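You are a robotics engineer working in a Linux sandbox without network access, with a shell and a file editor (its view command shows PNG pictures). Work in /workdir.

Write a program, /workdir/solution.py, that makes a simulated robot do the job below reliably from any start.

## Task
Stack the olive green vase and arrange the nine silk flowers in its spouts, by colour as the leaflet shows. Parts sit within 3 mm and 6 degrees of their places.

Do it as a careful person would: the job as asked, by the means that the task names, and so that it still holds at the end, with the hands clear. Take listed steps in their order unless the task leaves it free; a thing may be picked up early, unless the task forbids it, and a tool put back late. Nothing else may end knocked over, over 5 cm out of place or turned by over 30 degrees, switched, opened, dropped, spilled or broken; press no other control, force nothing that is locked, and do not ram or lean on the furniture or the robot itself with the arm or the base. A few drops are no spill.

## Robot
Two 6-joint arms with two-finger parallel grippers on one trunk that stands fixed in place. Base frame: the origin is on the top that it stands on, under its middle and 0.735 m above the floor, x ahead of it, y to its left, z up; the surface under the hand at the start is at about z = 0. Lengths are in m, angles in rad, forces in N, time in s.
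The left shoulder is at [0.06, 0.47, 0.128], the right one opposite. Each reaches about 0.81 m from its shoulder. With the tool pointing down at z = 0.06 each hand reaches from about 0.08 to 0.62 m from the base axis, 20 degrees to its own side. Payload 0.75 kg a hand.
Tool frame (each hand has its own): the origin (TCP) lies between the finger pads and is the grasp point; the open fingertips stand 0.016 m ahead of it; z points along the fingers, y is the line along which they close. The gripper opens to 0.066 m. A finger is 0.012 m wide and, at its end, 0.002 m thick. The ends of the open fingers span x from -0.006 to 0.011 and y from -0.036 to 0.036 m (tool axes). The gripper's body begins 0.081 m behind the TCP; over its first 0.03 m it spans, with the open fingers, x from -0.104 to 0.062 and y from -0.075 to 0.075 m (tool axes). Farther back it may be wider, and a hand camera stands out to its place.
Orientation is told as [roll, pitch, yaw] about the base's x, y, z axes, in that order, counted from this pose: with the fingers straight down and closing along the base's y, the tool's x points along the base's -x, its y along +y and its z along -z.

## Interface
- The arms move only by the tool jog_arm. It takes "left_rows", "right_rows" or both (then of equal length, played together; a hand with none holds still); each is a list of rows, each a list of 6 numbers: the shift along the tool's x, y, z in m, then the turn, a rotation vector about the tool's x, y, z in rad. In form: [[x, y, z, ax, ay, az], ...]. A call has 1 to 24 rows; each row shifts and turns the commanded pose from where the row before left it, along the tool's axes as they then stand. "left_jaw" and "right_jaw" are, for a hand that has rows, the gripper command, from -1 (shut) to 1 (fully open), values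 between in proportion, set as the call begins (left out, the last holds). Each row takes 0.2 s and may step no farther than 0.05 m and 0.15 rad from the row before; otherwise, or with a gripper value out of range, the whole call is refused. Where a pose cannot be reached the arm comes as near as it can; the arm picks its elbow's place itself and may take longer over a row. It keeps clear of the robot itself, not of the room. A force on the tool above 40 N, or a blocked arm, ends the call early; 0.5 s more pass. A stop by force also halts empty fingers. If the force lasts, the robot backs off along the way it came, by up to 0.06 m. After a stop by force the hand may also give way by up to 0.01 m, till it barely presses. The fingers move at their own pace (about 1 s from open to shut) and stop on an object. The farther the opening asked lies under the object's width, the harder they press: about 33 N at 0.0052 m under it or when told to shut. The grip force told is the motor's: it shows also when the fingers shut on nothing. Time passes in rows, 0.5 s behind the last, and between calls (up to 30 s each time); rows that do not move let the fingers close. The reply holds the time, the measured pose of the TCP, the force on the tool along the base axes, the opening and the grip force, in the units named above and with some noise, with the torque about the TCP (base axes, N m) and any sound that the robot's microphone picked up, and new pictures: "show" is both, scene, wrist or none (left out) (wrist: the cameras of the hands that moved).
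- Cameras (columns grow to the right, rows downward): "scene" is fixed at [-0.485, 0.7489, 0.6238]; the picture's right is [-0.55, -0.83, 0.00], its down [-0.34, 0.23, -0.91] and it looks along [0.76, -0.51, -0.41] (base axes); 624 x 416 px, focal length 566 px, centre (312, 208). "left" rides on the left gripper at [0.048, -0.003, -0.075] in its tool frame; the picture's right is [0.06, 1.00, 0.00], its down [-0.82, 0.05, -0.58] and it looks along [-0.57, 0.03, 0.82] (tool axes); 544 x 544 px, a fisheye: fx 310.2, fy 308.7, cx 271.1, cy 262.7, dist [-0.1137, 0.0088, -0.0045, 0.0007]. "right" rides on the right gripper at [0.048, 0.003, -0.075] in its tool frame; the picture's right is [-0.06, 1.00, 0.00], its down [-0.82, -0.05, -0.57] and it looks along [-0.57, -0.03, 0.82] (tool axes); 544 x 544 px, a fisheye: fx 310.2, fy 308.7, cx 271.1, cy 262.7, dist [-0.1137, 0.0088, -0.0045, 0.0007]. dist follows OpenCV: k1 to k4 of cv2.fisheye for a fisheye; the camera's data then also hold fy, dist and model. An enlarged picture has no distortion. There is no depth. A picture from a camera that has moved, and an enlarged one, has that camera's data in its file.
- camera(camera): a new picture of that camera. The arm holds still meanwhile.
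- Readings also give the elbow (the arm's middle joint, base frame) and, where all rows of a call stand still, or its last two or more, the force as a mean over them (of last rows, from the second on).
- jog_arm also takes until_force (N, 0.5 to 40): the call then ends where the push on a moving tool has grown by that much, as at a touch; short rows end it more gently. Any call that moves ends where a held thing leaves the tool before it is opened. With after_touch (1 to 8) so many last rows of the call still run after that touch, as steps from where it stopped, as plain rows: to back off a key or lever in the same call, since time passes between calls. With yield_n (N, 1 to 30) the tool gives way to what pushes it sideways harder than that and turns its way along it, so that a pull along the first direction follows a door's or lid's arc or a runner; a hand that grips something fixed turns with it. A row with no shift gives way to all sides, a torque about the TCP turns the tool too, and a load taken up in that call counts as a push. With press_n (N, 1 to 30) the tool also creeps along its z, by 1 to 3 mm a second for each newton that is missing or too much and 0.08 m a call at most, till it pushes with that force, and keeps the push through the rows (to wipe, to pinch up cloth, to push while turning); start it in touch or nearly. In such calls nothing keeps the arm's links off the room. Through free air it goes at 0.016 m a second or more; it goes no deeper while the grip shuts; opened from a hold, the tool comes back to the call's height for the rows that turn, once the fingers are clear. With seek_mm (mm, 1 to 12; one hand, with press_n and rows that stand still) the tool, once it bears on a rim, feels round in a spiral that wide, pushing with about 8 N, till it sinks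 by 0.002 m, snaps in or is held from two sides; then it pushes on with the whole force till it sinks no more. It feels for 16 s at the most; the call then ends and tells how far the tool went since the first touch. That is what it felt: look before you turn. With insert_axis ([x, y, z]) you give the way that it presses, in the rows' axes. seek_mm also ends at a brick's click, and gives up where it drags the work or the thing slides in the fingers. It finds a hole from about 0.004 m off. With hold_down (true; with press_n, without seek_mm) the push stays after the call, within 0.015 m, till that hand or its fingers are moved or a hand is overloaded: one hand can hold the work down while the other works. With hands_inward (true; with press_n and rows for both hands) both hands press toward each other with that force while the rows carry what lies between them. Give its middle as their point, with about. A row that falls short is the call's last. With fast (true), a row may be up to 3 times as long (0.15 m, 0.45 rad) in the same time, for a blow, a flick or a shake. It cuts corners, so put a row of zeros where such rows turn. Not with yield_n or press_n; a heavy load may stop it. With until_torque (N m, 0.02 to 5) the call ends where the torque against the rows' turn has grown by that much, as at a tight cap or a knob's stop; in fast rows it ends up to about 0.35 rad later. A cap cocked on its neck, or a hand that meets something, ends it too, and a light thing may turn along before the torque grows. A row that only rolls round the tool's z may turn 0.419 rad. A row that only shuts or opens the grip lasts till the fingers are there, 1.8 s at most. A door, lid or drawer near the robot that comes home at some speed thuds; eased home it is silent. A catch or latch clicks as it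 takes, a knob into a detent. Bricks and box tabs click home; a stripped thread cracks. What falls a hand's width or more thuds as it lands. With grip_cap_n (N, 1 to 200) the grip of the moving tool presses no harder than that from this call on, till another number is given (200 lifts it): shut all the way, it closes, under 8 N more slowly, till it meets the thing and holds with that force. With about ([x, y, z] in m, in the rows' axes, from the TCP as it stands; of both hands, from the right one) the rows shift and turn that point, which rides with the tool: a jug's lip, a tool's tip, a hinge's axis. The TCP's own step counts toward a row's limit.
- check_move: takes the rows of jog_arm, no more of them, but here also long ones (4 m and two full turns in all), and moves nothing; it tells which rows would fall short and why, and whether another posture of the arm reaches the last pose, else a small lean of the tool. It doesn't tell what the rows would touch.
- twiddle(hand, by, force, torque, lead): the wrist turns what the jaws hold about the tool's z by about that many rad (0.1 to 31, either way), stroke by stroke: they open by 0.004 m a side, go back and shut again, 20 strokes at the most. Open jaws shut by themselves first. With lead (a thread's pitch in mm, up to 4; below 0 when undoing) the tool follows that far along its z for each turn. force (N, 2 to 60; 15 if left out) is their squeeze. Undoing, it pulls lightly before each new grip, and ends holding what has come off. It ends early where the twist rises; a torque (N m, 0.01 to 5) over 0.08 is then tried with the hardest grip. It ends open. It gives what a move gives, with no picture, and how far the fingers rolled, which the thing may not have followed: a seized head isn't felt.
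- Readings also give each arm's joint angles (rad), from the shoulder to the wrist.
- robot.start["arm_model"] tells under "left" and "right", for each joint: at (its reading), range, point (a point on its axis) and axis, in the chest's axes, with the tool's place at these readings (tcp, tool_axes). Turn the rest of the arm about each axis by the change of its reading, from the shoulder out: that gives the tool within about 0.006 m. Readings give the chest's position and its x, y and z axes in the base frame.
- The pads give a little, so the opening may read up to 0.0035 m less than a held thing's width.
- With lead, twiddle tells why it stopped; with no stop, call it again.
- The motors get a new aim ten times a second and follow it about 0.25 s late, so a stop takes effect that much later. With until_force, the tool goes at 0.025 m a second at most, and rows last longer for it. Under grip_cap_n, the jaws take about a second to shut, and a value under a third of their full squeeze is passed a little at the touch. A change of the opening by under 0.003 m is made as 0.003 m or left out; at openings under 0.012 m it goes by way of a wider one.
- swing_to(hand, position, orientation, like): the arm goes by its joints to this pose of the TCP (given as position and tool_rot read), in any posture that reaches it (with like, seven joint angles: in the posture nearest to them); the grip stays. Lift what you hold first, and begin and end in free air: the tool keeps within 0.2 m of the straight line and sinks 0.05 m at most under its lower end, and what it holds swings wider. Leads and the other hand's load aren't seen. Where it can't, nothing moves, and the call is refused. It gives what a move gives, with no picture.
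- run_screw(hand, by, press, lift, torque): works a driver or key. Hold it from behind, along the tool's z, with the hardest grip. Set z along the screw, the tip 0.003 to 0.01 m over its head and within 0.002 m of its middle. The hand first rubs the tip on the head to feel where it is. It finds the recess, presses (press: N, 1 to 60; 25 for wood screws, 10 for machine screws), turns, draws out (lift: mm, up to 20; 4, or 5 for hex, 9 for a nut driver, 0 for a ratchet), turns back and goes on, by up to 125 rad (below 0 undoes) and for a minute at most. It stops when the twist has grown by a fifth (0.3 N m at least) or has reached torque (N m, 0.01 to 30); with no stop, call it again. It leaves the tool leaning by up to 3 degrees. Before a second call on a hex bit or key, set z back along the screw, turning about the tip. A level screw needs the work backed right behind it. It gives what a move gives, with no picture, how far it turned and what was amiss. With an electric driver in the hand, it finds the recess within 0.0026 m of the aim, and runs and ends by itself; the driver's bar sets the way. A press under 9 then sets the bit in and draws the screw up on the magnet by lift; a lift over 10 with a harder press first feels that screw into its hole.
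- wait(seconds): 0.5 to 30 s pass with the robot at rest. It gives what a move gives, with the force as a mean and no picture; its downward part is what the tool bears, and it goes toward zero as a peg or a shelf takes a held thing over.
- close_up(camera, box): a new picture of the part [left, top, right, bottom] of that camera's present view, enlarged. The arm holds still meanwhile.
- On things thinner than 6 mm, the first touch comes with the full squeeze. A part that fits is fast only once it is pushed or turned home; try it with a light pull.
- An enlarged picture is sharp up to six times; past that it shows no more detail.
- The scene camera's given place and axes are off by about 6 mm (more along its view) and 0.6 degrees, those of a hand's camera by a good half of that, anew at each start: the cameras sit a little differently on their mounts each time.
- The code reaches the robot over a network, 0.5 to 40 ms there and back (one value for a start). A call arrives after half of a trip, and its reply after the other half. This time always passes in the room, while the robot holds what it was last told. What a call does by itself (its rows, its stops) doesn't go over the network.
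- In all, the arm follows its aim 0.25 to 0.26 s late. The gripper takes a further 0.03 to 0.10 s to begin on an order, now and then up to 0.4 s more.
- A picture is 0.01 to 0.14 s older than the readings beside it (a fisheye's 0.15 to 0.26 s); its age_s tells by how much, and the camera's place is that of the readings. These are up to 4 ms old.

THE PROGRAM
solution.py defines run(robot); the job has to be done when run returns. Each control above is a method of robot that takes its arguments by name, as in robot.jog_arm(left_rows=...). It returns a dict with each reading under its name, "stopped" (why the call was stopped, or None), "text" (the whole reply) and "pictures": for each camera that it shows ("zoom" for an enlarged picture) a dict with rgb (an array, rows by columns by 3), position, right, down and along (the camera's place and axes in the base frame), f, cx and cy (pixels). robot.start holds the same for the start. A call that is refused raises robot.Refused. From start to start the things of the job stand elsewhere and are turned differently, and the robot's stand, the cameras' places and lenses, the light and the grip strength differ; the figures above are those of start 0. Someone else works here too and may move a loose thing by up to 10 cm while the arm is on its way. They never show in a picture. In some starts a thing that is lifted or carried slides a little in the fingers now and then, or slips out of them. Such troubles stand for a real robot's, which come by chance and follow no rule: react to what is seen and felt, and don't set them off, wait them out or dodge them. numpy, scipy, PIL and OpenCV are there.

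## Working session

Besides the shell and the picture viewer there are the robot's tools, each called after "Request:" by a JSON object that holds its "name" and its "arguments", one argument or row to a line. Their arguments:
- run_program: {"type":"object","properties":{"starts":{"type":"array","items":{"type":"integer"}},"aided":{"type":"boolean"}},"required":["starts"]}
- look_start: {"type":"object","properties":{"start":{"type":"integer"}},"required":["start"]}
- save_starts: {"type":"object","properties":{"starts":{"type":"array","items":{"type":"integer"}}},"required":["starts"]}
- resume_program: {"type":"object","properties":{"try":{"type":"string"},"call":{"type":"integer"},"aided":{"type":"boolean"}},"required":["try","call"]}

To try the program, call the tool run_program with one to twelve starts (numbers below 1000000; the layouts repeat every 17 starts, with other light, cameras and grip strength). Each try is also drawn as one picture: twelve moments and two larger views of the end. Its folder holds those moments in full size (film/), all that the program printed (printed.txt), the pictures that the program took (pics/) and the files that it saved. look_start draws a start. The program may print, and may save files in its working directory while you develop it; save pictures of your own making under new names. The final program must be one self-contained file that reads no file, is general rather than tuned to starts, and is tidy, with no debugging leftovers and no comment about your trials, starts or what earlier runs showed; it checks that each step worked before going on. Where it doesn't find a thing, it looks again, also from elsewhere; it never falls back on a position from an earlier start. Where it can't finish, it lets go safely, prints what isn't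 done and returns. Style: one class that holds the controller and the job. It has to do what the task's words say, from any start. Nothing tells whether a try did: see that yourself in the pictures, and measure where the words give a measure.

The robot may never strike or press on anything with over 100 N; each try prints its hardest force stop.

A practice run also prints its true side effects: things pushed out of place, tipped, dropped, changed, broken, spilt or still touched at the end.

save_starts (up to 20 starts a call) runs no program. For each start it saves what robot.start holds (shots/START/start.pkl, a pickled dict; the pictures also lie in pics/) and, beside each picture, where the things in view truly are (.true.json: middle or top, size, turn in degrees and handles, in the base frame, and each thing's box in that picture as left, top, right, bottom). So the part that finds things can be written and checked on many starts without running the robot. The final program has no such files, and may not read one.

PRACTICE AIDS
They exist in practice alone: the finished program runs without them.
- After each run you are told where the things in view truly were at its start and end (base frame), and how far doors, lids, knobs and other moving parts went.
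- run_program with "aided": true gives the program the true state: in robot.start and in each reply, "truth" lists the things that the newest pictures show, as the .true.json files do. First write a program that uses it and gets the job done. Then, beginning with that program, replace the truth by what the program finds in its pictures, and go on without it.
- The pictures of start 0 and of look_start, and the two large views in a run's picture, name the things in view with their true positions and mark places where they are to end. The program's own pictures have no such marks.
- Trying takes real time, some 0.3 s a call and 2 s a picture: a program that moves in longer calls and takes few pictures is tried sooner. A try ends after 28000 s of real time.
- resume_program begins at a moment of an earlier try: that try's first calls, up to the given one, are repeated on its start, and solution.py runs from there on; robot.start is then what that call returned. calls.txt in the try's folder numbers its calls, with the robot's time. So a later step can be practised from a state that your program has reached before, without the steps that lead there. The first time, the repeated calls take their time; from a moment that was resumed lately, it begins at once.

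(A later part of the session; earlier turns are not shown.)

```bash
cd /workdir && cat src/c_parts.py src/d_vision.py
```

```text
def spout_frames(reach, height, lean):
    """The four mouths of a part, with z pointing out of each; mm and degrees."""
    outs = [turn(UP * (45 + 90 * k) * DEG)[:, 0] for k in range(4)]
    return [pose((out * reach + UP * height) * MM,
                 axes_along(out * np.sin(lean * DEG) + UP * np.cos(lean * DEG), out))
            for out in outs]


def spout(mouth, size):
    pieces = [([(-size, 8.0), (-10, 6.8)], 'smooth'), ([(-10, 6.8), (-1.2, 8.6)], 'smooth'),
              ([(-1.2, 9.3), (-0.1, 9.3)], 'mute'), ([(-0.1, 7.35), (0, 7.35)], 'mouth')]
    return [(carry(mouth, lathe(profile)), kind) for profile, kind in pieces]


def placed(frame, pieces):
    return [(carry(frame, rings), kind) for rings, kind in pieces]


def beads(start, end, radius, count):
    """A row of balls (x, y, z, radius) that stands in for a thing when clearance is checked."""
    return np.c_[np.linspace(start, end, count), np.full(count, radius)] * MM


def spout_beads(mouths):
    return np.vstack([beads(m[:3, 3] / MM - 2 * m[:3, 2], m[:3, 3] / MM - 42 * m[:3, 2], 10, 5)
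                      for m in mouths])


def part(pieces, balls, holder=None, **facts):
    """A kind of thing; 'standing' is its shape as it is laid out, in its holder if it has one."""
    return Record(pieces=pieces, shape=shape(pieces), balls=np.vstack(balls), holder=holder,
                  standing=shape(pieces + (holder.pieces if holder else [])), **facts)


def balls_at(frame, kind):
    return np.c_[carry(frame, kind.balls[:, :3]), kind.balls[:, 3]]


def grasp_pose(height, lean):
    """The tool's pose in a part's frame, the pads on its axis and the camera on its foot's side."""
    axes = axes_along([np.sin(lean * DEG), 0, -np.cos(lean * DEG)], -UP)
    return pose(UP * height * MM - axes @ PAD, axes)


def lying_pose(foot, tilt, middle):
    """A part on its side: its foot's height, its axis' rise and the point of it over the origin."""
    axis = np.array([np.cos(tilt * DEG), 0, np.sin(tilt * DEG)])
    return pose(np.array([-middle * axis[0], 0, foot]) * MM, axes_along(axis, -UP))


def fingers(opening, whole=False):
    """Both fingers in the tool's frame: their ends, or the whole of them."""
    root = (-56, -26.6, 22.7, 7.2, 36.8) if whole else (-20, -13.8, 16.05, 3.57, 18.5)
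    pieces = []
    for side in (1, -1):
        rings = np.array([[[x1, y1, z], [x0, y1, z], [x0, y0, z], [x1, y0, z]]
                          for z, x0, x1, y0, y1 in (root, (16, -1.0, 9.4, -0.09, 0.2))]) * MM
        rings[..., 1] = side * (rings[..., 1] + opening / 2)
        pieces.append((rings[:, ::side], 'open'))
    return shape(pieces)


def hand_beads(opening):
    """Balls that cover the fingers, the rail, both camera brackets and the wrist."""
    half = opening / MM / 2
    rows = [beads((0, -62, -92), (0, 62, -92), 27, 6), beads((54, 0, -88), (54, 0, -88), 20, 1),
            beads((-90, 0, -112), (-50, 0, -122), 29, 2), beads((0, 0, -125), (0, 0, -205), 38, 3)]
    for side in (1, -1):
        for z, x0, x1, y, radius, count in ((12, 3.5, 3.5, 1.5, 5.5, 1), (3, -1, 7, 4, 5.5, 2),
                                            (-8, -4, 8, 7, 7, 2), (-22, -7, 9, 11, 10, 2),
                                            (-40, -13, 14, 15, 14, 2), (-60, -14, 16, 17, 17, 2)):
            rows.append(beads((x0, side * (half + y), z), (x1, side * (half + y), z), radius, count))
    return np.vstack(rows)


BOARD_TOP = 10 * MM
HEAD_HEIGHT = 105 * MM
STEM_SAG = 4 * DEG                  # how far a stem leans over in a slanted spout
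PAD = np.array([3.5, 0, 8]) * MM    # the middle between the fingers' ends, in the tool's frame
BASE_MOUTHS = spout_frames(79.5, 93.5, 36.0)
TIER_MOUTHS = spout_frames(44.65, 90.9, 24.3)
NECK_MOUTH = pose(UP * 74 * MM)
BASE_SOCKET = pose(UP * 71.7 * MM)
TIER_SOCKET = pose(UP * 71.5 * MM)

FLOWER_HOLDER = part([(block(12.8, 0, 30), 'plain')], [beads((0, 0, 8), (0, 0, 19), 18, 2)])
NECK_HOLDER = part([(block(18.85, 0, 16), 'plain')], [beads((0, 0, 0), (0, 0, 0), 26, 1)])
BASE = part([(block(53.85, 0, 14, 3.2), 'green'), (block(44.95, 13.8, 55.25, 5), 'green'),
             (block(46.1, 24.75, 26.55, 0.85), 'plain'), (block(25.55, 53, 71.7), 'green'),
             (block(17.25, 71.7, 71.75), 'hole')] + sum((spout(m, 55) for m in BASE_MOUTHS), []),
            [beads((x, -33, z), (x, 33, z), 25, 3) for x in (-33, 0, 33) for z in (10, 38)]
            + [beads((0, 0, 45), (0, 0, 45), 36, 1), spout_beads(BASE_MOUTHS)],
            name='vase base', middle=50 * MM, width=70 * MM, patch=45 * MM)
TIER = part([(block(16.6, 0, 15), 'green'), (block(25.45, 14, 51.65, 3.25), 'green'),
             (block(25.95, 22.4, 24.2, 0.85), 'plain'),
             (lathe([(50, 15.5), (71.5, 15.5)], 28), 'green'),
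             (lathe([(71.5, 10.4), (71.55, 10.4)], 28), 'hole')]
            + sum((spout(m, 50) for m in TIER_MOUTHS), []),
            [beads((x, -12, z), (x, 12, z), 18, 2) for x in (-12, 12) for z in (17, 40)]
            + [beads((0, 0, 60), (0, 0, 60), 18, 1), spout_beads(TIER_MOUTHS)],
            name='vase tier', middle=50 * MM, width=35 * MM, depth=14 * MM, around=85 * MM,
            grasps=[grasp_pose(63, lean) for lean in (6, 10)], spins=range(0, 360, 90),
            lying=lying_pose(22.5, 11.5, 45), low_grasps=[], patch=28 * MM,
            thickness=31 * MM, opening=42 * MM, approach=55 * MM, lift=30 * MM, play=0.8 * MM)
NECK = part([(lathe([(15.1, 16.27), (27.8, 16.27), (38.6, 7.6)], 28), 'green'),
             (lathe([(0, 9.6), (15.3, 9.6)], 28), 'green')] + spout(NECK_MOUTH, 42),
            [beads((0, 0, 10), (0, 0, 23), 17, 2), spout_beads([NECK_MOUTH])], NECK_HOLDER,
            name='vase neck', middle=35 * MM, width=18 * MM, depth=15.1 * MM, around=55 * MM,
            grasps=[grasp_pose(58, lean) for lean in (8, 14)], spins=range(0, 360, 15),
            lying=lying_pose(17.5, -4, 28), low_grasps=[grasp_pose(50, lean) for lean in (55, 65)],
            patch=11.5 * MM,
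            thickness=14 * MM, opening=40 * MM, approach=45 * MM, lift=35 * MM, play=0.8 * MM)
FLOWER = part([(lathe([(0, 1.6), (3, 2.88), (70, 2.88)]), 'stem'),
               (lathe([(70, 2.88), (77, 5.8)]), 'smooth'),
               (lathe([(77, 5.9), (92, 15), (104, 22), (113, 17)], 12), 'mute')],
              [beads((0, 0, 3), (0, 0, 78), 5, 9), beads((0, 0, 103), (0, 0, 103), 23, 1)],
              FLOWER_HOLDER, name='flower', middle=60 * MM, width=13 * MM, depth=35 * MM, around=45 * MM,
              grasps=[grasp_pose(62, lean) for lean in (58, 70)], spins=range(0, 360, 10),
              lying=lying_pose(2, 10, 40), low_grasps=[grasp_pose(62, lean) for lean in (58, 70)],
              patch=4.5 * MM,
              thickness=5.5 * MM, opening=28 * MM, approach=45 * MM, lift=48 * MM, play=1.8 * MM)
STEM = shape([(lathe([(0, 1.6), (3, 2.88), (50, 2.88)]), 'stem')], spacing=2.0)
STAND = np.vstack([beads((0, 0, 25), (0, 0, 25), 62, 1), beads((0, 0, 80), (-200, 0, 600), 45, 12)])


# ---------------------------------------------------------------- arm kinematics

def chain_of(start, name):
    """An arm's axes, joint places and tool pose with all six joints at zero."""
    model = start['arm_model'][name]
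    real = [k for k, (low, high) in enumerate(model['range']) if high > low]
    chest = pose(start['chest position'], np.array(start['chest axes']).T)
    tool = pose(model['tcp'], Rotation.from_matrix(np.array(model['tool_axes']).T).as_matrix())
    chain = Record(real=real, limits=np.array(model['range'])[real], tool=chest @ tool,
                   axes=unit(np.array(model['axis'])[real] @ chest[:3, :3].T),
                   points=carry(chest, np.array(model['point'])[real]))
    links = link_frames(chain, -np.array(model['at'])[real])
    chain.axes = np.einsum('kij,kj->ki', links[:, :3, :3], chain.axes)
    chain.points = np.array([carry(link, point) for link, point in zip(links, chain.points)])
    chain.tool = links[5] @ chain.tool
    return chain


def link_frames(chain, angles):
    """How each link is moved from its zero place; angles may be a stack of postures."""
    angles = np.asarray(angles, float)
    out = np.zeros(angles.shape + (4, 4))
    spin = Rotation.from_rotvec((angles[..., None] * chain.axes).reshape(-1, 3)).as_matrix()
    out[..., :3, :3] = spin.reshape(angles.shape + (3, 3))
    out[..., :3, 3] = chain.points - np.einsum('...kij,kj->...ki', out[..., :3, :3], chain.points)
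    out[..., 3, 3] = 1
    for k in range(1, 6):
        out[..., k, :, :] = out[..., k - 1, :, :] @ out[..., k, :, :]
    return out


def tool_at(chain, angles):
    return link_frames(chain, angles)[..., 5, :, :] @ chain.tool


def jacobian(chain, angles, point):
    """Rates of a point that rides with the tool, and of the tool's turn, in base axes."""
    links = link_frames(chain, angles)
    axes = np.einsum('kij,kj->ki', links[:, :3, :3], chain.axes)
    places = np.einsum('kij,kj->ki', links[:, :3, :3], chain.points) + links[:, :3, 3]
    return np.vstack([np.cross(axes, point - places).T, axes.T])


def angle_about(axis, start, end):
    start, end = start - axis * (axis @ start), end - axis * (axis @ end)
    return np.arctan2(axis @ np.cross(start, end), start @ end)


def wrapped(angle):
    return (angle + np.pi) % (2 * np.pi) - np.pi


def solve_arm(chain, tool):
    """The elbow-up posture with a bent-down wrist that gives a tool pose, or None."""
    shoulder, elbow, wrist = chain.points[[1, 2, 4]]
    axes = chain.axes
    move = tool @ inverse(chain.tool)
    target = carry(move, wrist) - shoulder
    upper, fore = elbow - shoulder, wrist - elbow
    cosine = (target @ target - upper @ upper - fore @ fore) / (2 * length(upper) * length(fore))
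    if abs(cosine) > 1:
        return None
    bent = wrapped(np.arccos(cosine) - angle_about(axes[2], upper, fore))
    swing = angle_about(axes[0], np.cross(axes[1], UP), target)
    lean = angle_about(axes[1], upper + turn(axes[2] * bent) @ fore,
                       turn(-axes[0] * swing) @ target)
    rest = (turn(axes[0] * swing) @ turn(axes[1] * lean) @ turn(axes[2] * bent)).T @ move[:3, :3]
    last = rest @ axes[5]
    roll = angle_about(axes[3], np.cross(axes[4], axes[3]), last)
    pitch = angle_about(axes[4], axes[5], turn(-axes[3] * roll) @ last)
    rest = (turn(axes[3] * roll) @ turn(axes[4] * pitch)).T @ rest
    return np.array([swing, lean, bent, roll, pitch, angle_about(axes[5], axes[4], rest @ axes[4])])


# ---------------------------------------------------------------- pictures

def lens_of(picture):
    return Record(f=np.array([picture['f'], picture.get('fy', picture['f'])], float),
                  centre=np.array([picture['cx'], picture['cy']], float) - 0.5,
                  dist=picture['dist'] if picture.get('model') == 'fisheye' else None,
                  size=np.array(picture['rgb'].shape[1::-1]))


def camera_of(picture):
    axes = np.stack([picture['right'], picture['down'], picture['along']], axis=1)
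    return pose(picture['position'], Rotation.from_matrix(axes).as_matrix())


def bend(lens, angle):
    return angle * np.polyval(np.r_[lens.dist[::-1], 1], angle ** 2)


def project(lens, points):
    """Pixels of points that are given in the camera's frame."""
    points = np.asarray(points, float)
    if lens.dist is None:
        scale = 1 / np.maximum(points[..., 2], 1e-4)
    else:
        radius = length(points[..., :2]) + 1e-12
        scale = bend(lens, np.minimum(np.arctan2(radius, points[..., 2]), 1.5)) / radius
    return lens.centre + lens.f * points[..., :2] * scale[..., None]


def rays(lens, pixels):
    """Unit directions of pixels in the camera's frame."""
    flat = (np.asarray(pixels, float) - lens.centre) / lens.f
    if lens.dist is not None:
        radius = length(flat) + 1e-12
        table = np.linspace(0, 1.4, 300)
        flat = flat * (np.tan(np.interp(radius, bend(lens, table), table)) / radius)[..., None]
    return unit(np.concatenate([flat, np.ones_like(flat[..., :1])], axis=-1))


def in_picture(lens, pixels, margin=3):
    inside = ((pixels > margin) & (pixels < lens.size - 1 - margin)).all(-1)
    if lens.dist is not None:
        inside &= length(pixels - lens.centre) < 0.94 * lens.f[0] - margin
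    return inside


def pick(image, pixels):
    """An image's values at an (n, m, 2) array of pixels."""
    pixels = pixels.astype(np.float32)
    return cv2.remap(image, pixels[..., 0], pixels[..., 1], cv2.INTER_LINEAR,
                     borderMode=cv2.BORDER_REPLICATE)


def view_of(picture):
    """A picture made ready for edge finding: layers of brightness and of greenness."""
    rgb = picture['rgb']
    soft = np.log(cv2.GaussianBlur(rgb.astype(np.float32), (0, 0), 0.8) + 8)
    green = soft @ np.float32([-1.0, 1.35, -0.35])
    bright = np.sqrt(np.exp(soft) @ np.float32([0.35, 0.45, 0.2])) / 5
    return Record(rgb=rgb, lens=lens_of(picture), camera=camera_of(picture), soft=soft,
                  layers=np.dstack([bright, green]))


def outline(lens, body, frame, screens=()):
    """Points on the edges of a body that the camera can see.

    frame is the body's pose in the camera's frame; screens are (shape, pose) pairs of
    other things that may hide it.
    """
    eye = inverse(frame)[:3, 3]
    a, b = body.points[body.edges[:, 0]], body.points[body.edges[:, 1]]
    sides = body.normals[body.faces]
    front = np.einsum('ijk,ik->ij', sides, unit(eye - a))
    drawn = np.isin(body.kinds, ('mouth', 'hole'))
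    contour = (front[:, 0] > 0) != (front[:, 1] > 0)
    crease = (front.min(1) > 0) & ((sides[:, 0] * sides[:, 1]).sum(1) < 0.5)
    index = np.flatnonzero(np.where(drawn, front[:, 1] > 0.3, contour | crease))
    span = length(project(lens, carry(frame, a[index])) - project(lens, carry(frame, b[index])))
    count = np.floor(np.minimum(span, 900) / body.spacing + index * 0.618 % 1).astype(int)
    share = (np.arange(count.sum()) - np.repeat(count.cumsum() - count, count) + 0.5)
    share /= np.repeat(count, count)
    index = np.repeat(index, count)
    points = a[index] + share[:, None] * (b - a)[index]
    tangent = unit((b - a)[index])
    outward = unit(np.cross(tangent, points - eye))
    lean = np.where(drawn[index, None], sides[index, 0], sides[index].sum(1))
    outward *= np.sign((outward * lean).sum(1))[:, None]
    seen = carry(frame, points)
    keep = (seen[:, 2] > 0.01) & in_picture(lens, project(lens, seen))
    keep &= ~crosses(body, eye, points + 0.25 * MM * unit(sides[index].sum(1)))
    behind = eye + 3 * (points + 0.7 * MM * outward - eye)
    free = contour[index] & ~crosses(body, eye, behind)
    for screen, place in screens:
        into = inverse(place) @ frame
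        keep &= ~crosses(screen, carry(into, eye), carry(into, points + 0.25 * MM * outward))
        free &= ~crosses(screen, carry(into, eye), carry(into, behind))
    kinds = body.kinds[index]
    green = (free & np.isin(kinds, ('green', 'smooth', 'stem'))) | (kinds == 'mouth')
    return Record(points=points[keep], tangent=tangent[keep], outward=outward[keep],
                  green=green[keep], edge=index[keep], share=share[keep])


def on_picture(lens, edge, frame):
    """Pixels and outward pixel normals of outline points."""
    pixels = project(lens, carry(frame, edge.points))
    along = unit(project(lens, carry(frame, edge.points + 1e-4 * edge.tangent)) - pixels)
    away = project(lens, carry(frame, edge.points + 1e-4 * edge.outward)) - pixels
    normal = along[:, ::-1] * [1, -1]
    return pixels, normal * np.sign((normal * away).sum(1))[:, None]


def edge_strength(slope, green):
    """How much outward slopes of the two layers look like edges, from 0 to 1."""
    bright, colour = np.abs(slope[..., 0]), -slope[..., 1]
    falling = np.maximum(colour, 0)
    strength = np.where(green, falling + np.minimum(0.5 * bright, 2 * falling),
                        np.hypot(bright, 0.4 * colour))
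    return strength


def find_edges(view, pixels, normal, green, reach):
    """How far out along each normal the picture's edge lies, and how clear it is."""
    steps = np.arange(-int(reach) - 2, int(reach) + 3, dtype=float)
    line = pixels[:, None] + steps[:, None] * normal[:, None]
    side = normal[:, None, ::-1] * [1.5, -1.5]
    profile = sum(pick(view.layers, line + k * side) for k in (-1, 0, 1)) / 3
    strength = edge_strength((profile[:, 2:] - profile[:, :-2]) / 2, green[:, None])
    middle = strength[:, 1:-1]
    peak = (middle >= strength[:, :-2]) & (middle > strength[:, 2:])
    worth = peak * middle / (middle + 0.04) * np.exp(-0.5 * (steps[2:-2] / (0.7 * reach)) ** 2)
    best = worth.argmax(1)
    left, top, right = (strength[np.arange(len(best)), best + k] for k in range(3))
    fine = 0.5 * (left - right) / np.minimum(left - 2 * top + right, -1e-9)
    clear = (worth.max(1) > 0) * top ** 2 / (top ** 2 + 0.025 ** 2)
    return steps[best + 2] + np.clip(fine, -0.5, 0.5), clear


def best_shift(view, pixels, normal, green, reach, step=2):
    """The shift in pixels at which an outline lies best on the picture's edges, and its score."""
    if not hasattr(view, 'slopes'):
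        soft = cv2.GaussianBlur(view.layers, (0, 0), 1.3)
        view.slopes = np.dstack([cv2.Sobel(soft, -1, 1, 0), cv2.Sobel(soft, -1, 0, 1)]) / 8
    grid = np.arange(-(int(reach) // step), int(reach) // step + 1) * step
    shifts = np.stack(np.meshgrid(grid, grid), axis=-1).reshape(-1, 2)
    few = slice(None, None, max(1, len(pixels) // 150))
    slopes = pick(view.slopes, pixels[few, None] + shifts)
    x, y = (normal[few, k, None, None].astype(np.float32) for k in (0, 1))
    across = edge_strength(slopes[..., :2] * x + slopes[..., 2:] * y, green[few, None])
    along = length(slopes[..., :2] * y - slopes[..., 2:] * x)
    score = (across / (across + 2 * along + 0.025)).mean(0)
    best = (score * (1 - 0.1 * (length(shifts) / max(reach, 1)) ** 2)).argmax()
    return shifts[best], score[best]


def pixel_rates(lens, points, normal, frame):
    """How outline points move along their normals with a twist of the body's frame."""
    base = project(lens, carry(frame, points))
    return np.stack([((project(lens, carry(nudge(frame, step), points)) - base) * normal).sum(1)
                     for step in np.eye(6) * 1e-5], axis=1) / 1e-5


def track(view, body, frame, stiffness, screens=(), search=0, reaches=(9, 6, 4, 3, 2.5)):
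    """Fit a body's pose in the camera's frame to the picture.

    stiffness is the inverse covariance of the given pose, as a twist along its own axes. Glossy
    green outlines look a little too slim, which is fitted along with the pose. The result
    tells the pose, the outline's points, which of them were found and what share that is.
    """
    lens, given = view.lens, frame
    prior = block_diag(stiffness, 1.0)
    for stage, reach in enumerate(reaches):
        edge = outline(lens, body, frame, screens)
        if len(edge.points) < 12:
            return Record(frame=given, match=0.0, count=0)
        if search and not stage:
            pixels, normal = on_picture(lens, edge, frame)
            shift, _ = best_shift(view, pixels, normal, edge.green, search)
            rates = pixel_rates(lens, edge.points, normal, frame)
            frame = nudge(frame, np.linalg.solve(rates.T @ rates / 100 + stiffness,
                                                 rates.T @ (normal @ shift) / 100))
        coarse = max(lens.f[0] * 0.25 * MM / np.median(carry(frame, edge.points)[:, 2]), 1)
        for _ in range(2):
            pixels, normal = on_picture(lens, edge, frame)
            gap, clear = find_edges(view, pixels, normal, edge.green, reach * coarse)
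            rates = np.c_[pixel_rates(lens, edge.points, normal, frame), edge.green * coarse]
            drift, step = np.r_[twist_between(given, frame), 0], np.zeros(7)
            scale = 0.3 * reach * coarse
            for _ in range(4):
                weight = clear / (1 + ((gap - rates @ step) / scale) ** 2) ** 2 / (8 * scale ** 2)
                step = np.linalg.solve(rates.T @ (rates * weight[:, None]) + prior,
                                       rates.T @ (weight * gap) - prior @ drift)
            frame = nudge(frame, step[:6])
    found = (np.abs(gap - rates @ step) < 1.5 * coarse) & (clear > 0.25)
    return Record(frame=frame, match=found.mean(), count=len(found), points=edge.points, found=found)


def tip_match(fit):
    """The share of a fitted stem's tip that was found, or of the sides next to it if that is less."""
    if not fit or not fit.count:
        return 0.0
    zones = [fit.found[np.abs(fit.points[:, 2] - middle * MM) < half * MM]
             for middle, half in ((0, 2.5), (7.5, 5))]
    return min(found.mean() if len(found) > 3 else 0.0 for found in zones)


def stiffness_of(*spread, pivot=0.0):
    """The stiffness for spreads in mm (three) and in degrees (three) about a point on the z axis."""
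    lever = np.eye(6)
    lever[0, 4], lever[1, 3] = pivot, -pivot
    return lever.T @ np.diag(1 / (np.array(spread) * np.repeat([MM, DEG], 3)) ** 2) @ lever


# ---------------------------------------------------------------- first sight of things

HUES = {'white': -1.0, 'yellow': 0.2, 'orange': 0.66}
MAP_CELL = 2 * MM
MAP_GRID = np.stack(np.meshgrid(np.arange(0.0, 0.66, MAP_CELL), np.arange(-0.54, 0.54, MAP_CELL),
                                indexing='ij'), axis=-1)


def colour_map(view, height):
    """The picture's log colours laid out on a level plane at a height, and where it has any."""
    points = carry(inverse(view.camera), np.dstack([MAP_GRID, np.full(MAP_GRID.shape[:2], height)]))
    pixels = project(view.lens, points)
    steep = unit(carry(view.camera, points) - view.camera[:3, 3])[..., 2] < -0.42
    return pick(view.soft, pixels), in_picture(view.lens, pixels) & (points[..., 2] > 0.02) & steep


def mean_within(layer, radius):
    """For each cell of a map, the mean over a disc around it."""
    cells = np.arange(-int(radius / MAP_CELL), int(radius / MAP_CELL) + 1) * MAP_CELL
    disc = (np.hypot(*np.meshgrid(cells, cells)) <= radius).astype(np.float32)
    return cv2.filter2D(layer.astype(np.float32), -1, disc / disc.sum())


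def ring_of(layer, radius):
    """For each cell of a map, twelve values on a circle around it, in rising order."""
    angle = np.arange(12) * np.pi / 6
    steps = np.round(np.c_[np.cos(angle), np.sin(angle)] * radius / MAP_CELL).astype(int)
    return np.sort([np.roll(layer, step, axis=(0, 1)) for step in steps], axis=0)


def peaks(score, least, apart, most=12):
    """The places of a map's highest points, with their scores."""
    score, found = score.copy(), []
    while len(found) < most and score.max() >= least:
        place = MAP_GRID[np.unravel_index(score.argmax(), score.shape)]
        found.append((place, score.max()))
        score[length(MAP_GRID - place) < apart] = -1
    return found


def flower_heads(view, height):
    """(hue, place) of what looks like a flower's head at a height.

    A marigold is a disc that is yellower than what lies around it, and its hue is how much redder
    than green it is; a daisy is a yellow dot in a ring of bright and pale petals.
    """
    colours, seen = colour_map(view, height)
    yellow = mean_within(colours @ np.float32([0.65, 0.35, -1]), 3 * MM)
    bright = mean_within(colours[..., 0], 3 * MM)
    seen = mean_within(seen, 14 * MM) > 0.99
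    petals, around = ring_of(yellow, 13 * MM), ring_of(yellow, 31 * MM)
    lit = seen & (ring_of(bright, 13 * MM)[2] > 4.0)
    marigold = lit * (petals[1] > 0.7) * (petals[1] - around[7])
    daisy = lit * (petals[8] < 0.35) * (yellow - petals[10])
    heads = [(HUES['white'], place) for place, _ in peaks(daisy, 0.45, 35 * MM)]
    for place, _ in peaks(mean_within(marigold, 7 * MM), 0.25, 35 * MM):
        red, green, _ = np.median(colours[length(MAP_GRID - place) < 17 * MM], axis=0)
        if red > green - 0.1:
            heads.append((red - green, place))
    return heads


def green_places(view, height, radius):
    """Middles of the green patches of a view, taken to lie at a height."""
    colours, seen = colour_map(view, height)
    red, green, blue = np.moveaxis(colours, -1, 0)
    mask = seen & (0.35 * (green - blue) - red + green > 0.1) & ((green < 4.9) | (green > red))
    return [place for place, _ in peaks(mean_within(mask, radius), 0.35, 1.4 * radius, 60)]


def hidden(screens, eye, point):
    return any(crosses(screen, carry(inverse(place), eye), carry(inverse(place), [point]))[0]
               for screen, place in screens)


def upright(place, yaw=0.0, height=BOARD_TOP):
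    return pose([place[0], place[1], height], turn(UP * yaw))


def yaw_of(frame):
    return np.arctan2(frame[1, 0], frame[0, 0])


def best_fit(view, body, guesses, stiffness, screens=(), reach=20 * MM, keep=2, persist=0):
    """The best fit of a body among guessed poses in the base frame, or None.

    reach is how far the guesses may be off across the line of sight. So many of them are kept and
    fitted, and while no fit is good they are all fitted on from where they got, up to persist times.
    """
    into = inverse(view.camera)
    screens = [(screen, into @ place) for screen, place in screens]
    ranked = []
    for guess in guesses:
        frame = into @ guess
        edge = outline(view.lens, body, frame, screens)
        if len(edge.points) >= 12:
            pixels, normal = on_picture(view.lens, edge, frame)
            search = min(view.lens.f[0] * reach / np.median(carry(frame, edge.points)[:, 2]), 90)
            step = 2 if search < 50 else 3
            ranked.append((best_shift(view, pixels, normal, edge.green, search, step)[1],
                           frame, search))
    ranked.sort(key=lambda entry: -entry[0])
    fits = [track(view, body, frame, stiffness, screens, search)
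            for _, frame, search in ranked[:keep]]
    if not fits:
        return None
    for _ in range(persist):
        if max(fit.match for fit in fits) < 0.78:
            fits += [track(view, body, fit.frame, stiffness, screens, 30, (16, 10, 6, 4, 3, 2.5))
                     for fit in fits[-keep:]]
    fit = max(fits, key=lambda fit: fit.match)
    fit.place = view.camera @ fit.frame
    return fit


def find_tip(view, frame, pivot, screens):
    """The fit of a held stem, slid along itself if need be till its tip shows."""
    stiffness, fits = stiffness_of(0.7, 1.5, 1.2, 1.5, 0.8, 3, pivot=pivot), []
    for slide in sorted(np.arange(-15, 25, 3) * MM, key=abs):
        fits.append(best_fit(view, STEM, [lifted(frame, slide)], stiffness, screens, reach=2.5 * MM))
        if tip_match(fits[-1]) > (0.75 if slide else 0.55):
            return fits[-1]
    return fits[0]


def good(fit, match):
    return bool(fit) and fit.match > match
```

```bash
cd /workdir && cat src/e_ctrl.py
```

```text
# ---------------------------------------------------------------- the controller and the job

# How far each joint's true angle may lie from its reading.
OFFSET_SPREAD = np.array([1.0, 0.7, 0.7, 3.0, 1.0, 3.0]) * DEG
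# How far the hand moves with each joint, roughly, for each radian.
JOINT_REACH = np.array([0.5, 0.5, 0.4, 0.25, 0.25, 0.2])
FULL_OPENING = 66 * MM
TOOL_DOWN = np.diag([-1.0, 1.0, -1.0])
HOPELESS = -100.0
# Shifts of the aim for one try after another at setting a thing in.
ASIDES = np.array([(0, 0), (0, 0), (1, 0), (-1, 0)]) * 1.2 * MM
# How far above its seat a thing may be seen and still count as home.
SEATED = 2.2 * MM
# After so many setbacks without a part getting to its place, the job is given up.
MOST_SETBACKS = 12


def top_worth(options):
    """The worth of the best of (worth, choice) pairs."""
    return max((worth for worth, _ in options), default=HOPELESS)


class Florist:
    """Stacks the vase and arranges the flowers, steering by the hands' cameras."""

    class Setback(Exception):
        """A step did not work out and has to be tried anew."""

    def __init__(self, robot):
        self.robot = robot
        self.dice = np.random.default_rng(0)
        self.arms = [self.new_arm(robot.start, name) for name in ('left', 'right')]
        self.read(robot.start)
        for arm in self.arms:
            arm.command = arm.angles.copy()
            arm.aim = tool_at(arm.chain, arm.angles)
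            arm.mount = inverse(arm.aim) @ camera_of(robot.start['pictures'][arm.name])
        self.base, self.base_moved, self.looked_over = None, False, False
        self.items, self.holders, self.lost, self.slots = [], [], [], []
        self.setbacks = 0

    @staticmethod
    def new_arm(start, name):
        return Record(name=name, chain=chain_of(start, name), offset=np.zeros(6), load=None,
                      lens=lens_of(start['pictures'][name]), side=1 if name == 'left' else -1,
                      heading=np.zeros(6), bias=np.zeros(6), way_out=None, mount_match=0.0, shut=False)

    # ------------------------------------------------------------ readings and motion

    def read(self, reply):
        """Take in a reply; the finer reading of the tool's pose sharpens the joint angles."""
        for arm in self.arms:
            arm.readings = list(reply[arm.name + '_joint angles'])
            angles = np.array(arm.readings)[arm.chain.real]
            told = Rotation.from_euler('xyz', reply[arm.name + '_tool_rot']).as_matrix() @ TOOL_DOWN
            tool = tool_at(arm.chain, angles)
            miss = np.r_[reply[arm.name + '_position'] - tool[:3, 3],
                         turn_vector(told @ tool[:3, :3].T), np.zeros(6)]
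            rates = np.vstack([jacobian(arm.chain, angles, tool[:3, 3]), np.eye(6)])
            weight = np.repeat([1 / 0.1, 1 / 0.5, 1 / 0.8], [3, 3, 6])
            arm.angles = angles + np.linalg.lstsq(rates * weight[:, None], miss * weight)[0]
            arm.opening = reply[arm.name + '_opening']
            arm.force = np.array(reply[arm.name + '_wrist_force'])

    @staticmethod
    def posture(arm):
        """The true joint angles, as well as they are known."""
        return arm.angles + arm.offset

    def tool(self, arm):
        return tool_at(arm.chain, self.posture(arm))

    def send(self, arm, commands, opening=None, **options):
        """Play joint commands as rows; a stop raises a setback."""
        rows, aim = [], arm.aim
        for start, end in zip([arm.command, *commands], commands):
            whole = twist_between(aim, tool_at(arm.chain, end))
            count = int(max(length(whole[:3]) / 0.042, length(whole[3:]) / 0.13)) + 1
            for target in tool_at(arm.chain, np.linspace(start, end, count + 1)[1:]):
                rows.append(twist_between(aim, target).tolist())
                aim = target
        if opening is not None:
            arm.shut = not opening
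            options[arm.name + '_jaw'] = float(np.clip(2 * opening / FULL_OPENING - 1, -1, 1))
        size = -(-len(rows) // -(-len(rows) // 24))
        for first in range(0, len(rows), size):
            reply = self.robot.jog_arm(**{arm.name + '_rows': rows[first:first + size]}, **options)
            self.read(reply)
            if reply['stopped']:
                self.hold_still(arm)
                raise self.Setback(f"the {arm.name} arm {reply['stopped']}")
        arm.command, arm.aim = np.array(commands[-1]), aim

    def hold_still(self, arm):
        """Command the pose that an arm has, since after a stop its command is not known."""
        arm.heading, arm.bias = np.zeros(6), np.zeros(6)
        arm.command = arm.angles + self.lead(arm, arm.angles, arm.heading)
        arm.aim = tool_at(arm.chain, arm.command)
        orientation = Rotation.from_matrix(arm.aim[:3, :3] @ TOOL_DOWN).as_euler('xyz')
        self.read(self.robot.swing_to(hand=arm.name, position=arm.aim[:3, 3].tolist(),
                                      orientation=orientation.tolist(), like=arm.readings))

    @staticmethod
    def lead(arm, angles, heading):
        """How far the commands must run ahead of joints that turn this way.

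        It makes up for friction and sag, which at the shoulder grow with the arm's lever.
        """
        links = link_frames(arm.chain, angles)
        middle = (carry(links[1], arm.chain.points[2]) + carry(links[2], arm.chain.points[4])
                  + (links[5] @ arm.chain.tool)[:3, 3]) / 3
        lever = length((middle - arm.chain.points[1])[:2])
        friction = np.array([2.2, 6.5 + 28 * lever, 6, 1.8, 3, 1.8])
        return (friction * heading + np.array([0, 9.6 - 46 * lever, -2, 0, 0, 0])) * 1e-3 + arm.bias

    def follow(self, arm, postures, learn=0.6, **options):
        """Move through postures, and learn from the miss at the end what the lead lacks."""
        path = np.vstack([arm.angles, np.array(postures) - arm.offset])
        mark, commands = path[0], []
        for here, there in zip(path, path[1:]):
            moved = np.abs(there - mark) > 1e-3
            ahead = np.where(moved, there, path[-1]) - mark
            heading = np.where(np.abs(ahead) > 1e-3, np.sign(ahead), arm.heading)
            if not commands and (heading != arm.heading)[:3].any():
                commands.append(here + self.lead(arm, here, heading))
            mark, arm.heading = np.where(moved, there, mark), heading
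            commands.append(there + self.lead(arm, there, heading))
        self.send(arm, commands + commands[-1:], **options)
        arm.bias += learn * np.clip(path[-1] - arm.angles, -0.02, 0.02)

    def glide(self, arm, target, step=12 * MM, point=(0, 0, 0), within=None, **options):
        """Move the tool along a straight line, steering back to it after each step.

        With within, go on till a point of the tool is that near its aim.
        """
        start = self.tool(arm)
        whole = twist_between(start, target)
        count = int(max(length(whole[:3]) / step, length(whole[3:]) / (6 * step))) + 1
        for k in range(1, count + (4 if within else 1)):
            goal = solve_arm(arm.chain, nudge(start, whole * min(k / count, 1)))
            if goal is None or np.abs(goal - self.posture(arm)).max() > 0.5:
                raise self.Setback(f'the {arm.name} arm cannot reach its aim')
            self.follow(arm, [goal], **options)
            if k >= count and within and length(carry(self.tool(arm), point) - carry(target, point)) < within:
                break

    def other(self, arm):
        return self.arms[arm is self.arms[0]]

    def set_jaws(self, arm, opening, rows):
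        self.send(arm, [arm.command] * rows, opening)

    def slacken(self, arm):
        """Take the push off a hand without moving it."""
        arm.heading = np.zeros(6)
        self.send(arm, [arm.angles + self.lead(arm, arm.angles, arm.heading)])

    # ------------------------------------------------------------ keeping clear

    def things(self, ignore=()):
        """The known things that are in no hand."""
        ignore = [*ignore, *(arm.load.thing for arm in self.arms if arm.load)]
        return [thing for thing in (self.base, *self.items)
                if thing and not any(thing is other for other in ignore)]

    def arm_beads(self, arm, postures, opening, load=None):
        """Centres and radii of balls that cover an arm and its load, for a stack of postures."""
        links = link_frames(arm.chain, postures)
        hand = hand_beads(opening)
        if load:
            hand = np.vstack([hand, balls_at(load.frame, load.part)])
        shoulder, elbow, wrist = arm.chain.points[[1, 2, 4]] / MM
        groups = [(links[:, 5] @ arm.chain.tool, hand), (links[:, 2], beads(elbow, wrist, 38, 8)),
                  (links[:, 1], beads(shoulder, elbow, 50, 6))]
        centres = [balls[:, :3] @ frames[:, :3, :3].transpose(0, 2, 1) + frames[:, None, :3, 3]
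                   for frames, balls in groups]
        return np.concatenate(centres, axis=1), np.hstack([balls[:, 3] for _, balls in groups])

    def obstacles(self, arm, ignore=(), other_arm=True):
        balls = [STAND] + [balls_at(thing.frame, thing.part)
                           for thing in self.things(ignore) + self.holders + self.lost]
        if other_arm:
            other = self.other(arm)
            centres, radii = self.arm_beads(other, [self.posture(other)], other.opening, other.load)
            balls.append(np.c_[centres[0], radii + 15 * MM])
        return np.vstack(balls)

    def clearance(self, arm, postures, obstacles, opening, load=None, floor=BOARD_TOP):
        """The least gap in each posture to obstacles, the table and what stands behind the kit."""
        centres, radii = self.arm_beads(arm, postures, opening, load)
        gaps = []
        for balls in centres:
            apart = (balls ** 2).sum(1)[:, None] + (obstacles[:, :3] ** 2).sum(1)
            apart = np.sqrt(np.maximum(apart - 2 * balls @ obstacles[:, :3].T, 0))
            gaps.append((apart - obstacles[:, 3] - radii[:, None]).min())
        gaps = np.minimum(gaps, (centres[..., 2] - radii).min(1) - floor)
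        if self.holders:
            ahead = turn(UP * self.board_yaw())[:, 0]
            edge = max(holder.frame[:3, 3] @ ahead for holder in self.holders) + 0.10
            free = np.maximum(edge - centres @ ahead, centres[..., 2] - 0.28) - radii
            gaps = np.minimum(gaps, free.min(1))
        return gaps

    def board_yaw(self):
        """The turn of the board, told by the square holders on it."""
        return np.angle(sum(np.exp(4j * yaw_of(holder.frame)) for holder in self.holders)) / 4

    @staticmethod
    def ease(arm, postures):
        """How far postures keep from the joints' limits, a straight elbow and a straight wrist."""
        postures = np.atleast_2d(postures)
        low, high = arm.chain.limits.T
        return np.minimum(np.minimum(postures - low, high - postures).min(1) - 0.1,
                          np.minimum(postures[:, 4] - 0.3, postures[:, 2] - 0.55)).min()

    def room(self, arm, tool, obstacles):
        """The clearance of an arm at a tool pose; none if its joints are not at ease there."""
        posture = solve_arm(arm.chain, tool)
        if posture is None or self.ease(arm, posture) < 0:
            return 0.0
        return self.clearance(arm, [posture], obstacles, arm.opening if arm.load else FULL_OPENING, arm.load)[0]

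    @staticmethod
    def spread_out(corners, step):
        """Postures along straight stretches in joint space, about a step of the hand apart."""
        return np.vstack([np.linspace(a, b, int(length((b - a) * JOINT_REACH) / step) + 2)[1:]
                          for a, b in zip(corners, corners[1:])])

    def raised(self, arm, posture, extra):
        """A posture, others with the hand lifted or drawn back, and extra ones strewn among those."""
        tool = tool_at(arm.chain, posture)
        home = unit((arm.chain.points[1] - tool[:3, 3]) * [1, 1, 0])
        tools = [shifted(tool, UP * lift + home * back - tool[:3, 2] * out) for lift, back, out in
                 ((0.07, 0, 0), (0.14, 0, 0), (0.02, 0, 0.07), (0.1, 0, 0.06), (0.21, 0.05, 0))]
        strewn = self.dice.normal(size=(extra, 6)) * np.repeat([0.04, 0.25], 3)
        tools += [nudge(tools[k % 5], twist) for k, twist in enumerate(strewn)]
        found = [solve_arm(arm.chain, tool) for tool in tools]
        return [posture] + [other for other in found if other is not None
                            and self.ease(arm, other) > -0.12 and np.abs(other - posture).max() < 1.6]

    def route(self, arm, goal, opening, effort):
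        """The corners of a short way to a posture that keeps clear of everything, or None.

        With more effort it tries more corners and then does with narrower margins.
        """
        start, obstacles = self.posture(arm), self.obstacles(arm)
        ends = self.clearance(arm, [start, goal], obstacles, opening, arm.load)
        extra, share = ((0, 1.0), (100, 1.0), (150, 0.6), (200, 0.25))[effort]
        checked = {}

        def free(a, b):
            key = (a.tobytes(), b.tobytes())
            if key not in checked:
                postures = self.spread_out([a, b], 12 * MM)
                places = tool_at(arm.chain, postures)[:, :3, 3]
                needed = np.full(len(postures), 25 * MM)
                for end, gap in zip((start, goal), ends):
                    away = length(places - tool_at(arm.chain, end)[:3, 3])
                    needed = np.minimum(needed, min(gap, 15 * MM) - 2 * MM + 0.12 * away)
                gaps = self.clearance(arm, postures, obstacles, opening, arm.load)
                checked[key] = (gaps >= np.minimum(needed, needed * share)).all()
            return checked[key]

        high = solve_arm(arm.chain, pose([0.22, arm.side * 0.24, 0.35], axes_along(
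            [0.4, -0.5 * arm.side, -0.75], -UP)))
        firsts = [first for first in self.raised(arm, start, extra) if free(start, first)]
        lasts = [last for last in self.raised(arm, goal, extra) if free(last, goal)]
        ways = [[start, first, *middle, last, goal]
                for first in firsts for last in lasts for middle in ([], [high])]
        ways = [[a for a, b in zip(way, way[1:] + [None]) if a is not b] for way in ways]
        ways.sort(key=lambda way: length(np.diff(way, axis=0) * JOINT_REACH).sum())
        ways = ways[::len(ways) // 150 + 1]
        return next((way for way in ways if all(free(a, b) for a, b in zip(way, way[1:]))), None)

    def travel(self, arm, *targets, opening=None, needed=True):
        """Go to the first of some tool poses to which there is a clear way; gives its index or None."""
        goals = [solve_arm(arm.chain, target) for target in targets]
        found = ((index, self.route(arm, goal, max(arm.opening, opening or 0), effort))
                 for effort in range(4) for index, goal in enumerate(goals) if goal is not None)
        index, way = next((entry for entry in found if entry[1]), (None, None))
        if not way:
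            if not needed:
                return None
            raise self.Setback(f'the {arm.name} arm finds no clear way')
        postures = self.spread_out(way, 2 * MM)
        share = np.linspace(0, 1, len(postures) // 14 + 4)[1:]
        share = 0.45 * share + 0.55 * share ** 2 * (3 - 2 * share)
        arm.bias, arm.way_out = arm.bias / 2, None
        self.follow(arm, postures[np.round(share * (len(postures) - 1)).astype(int)], opening=opening)
        if np.abs(self.posture(arm) - way[-1]).max() > 0.12:
            raise self.Setback(f'the {arm.name} arm did not arrive')
        return index

    @staticmethod
    def rest_pose(arm):
        return pose([0.24, arm.side * 0.33, 0.3], axes_along([0.3, -0.25 * arm.side, -1], -UP))

    def strayed(self, arm):
        return length(self.tool(arm)[:3, 3] - self.rest_pose(arm)[:3, 3])

    def make_room(self, arm=None):
        """Send every arm but this one to its place of rest."""
        for other in self.arms:
            if other is not arm and self.strayed(other) > 30 * MM:
                self.travel(other, self.rest_pose(other))
```

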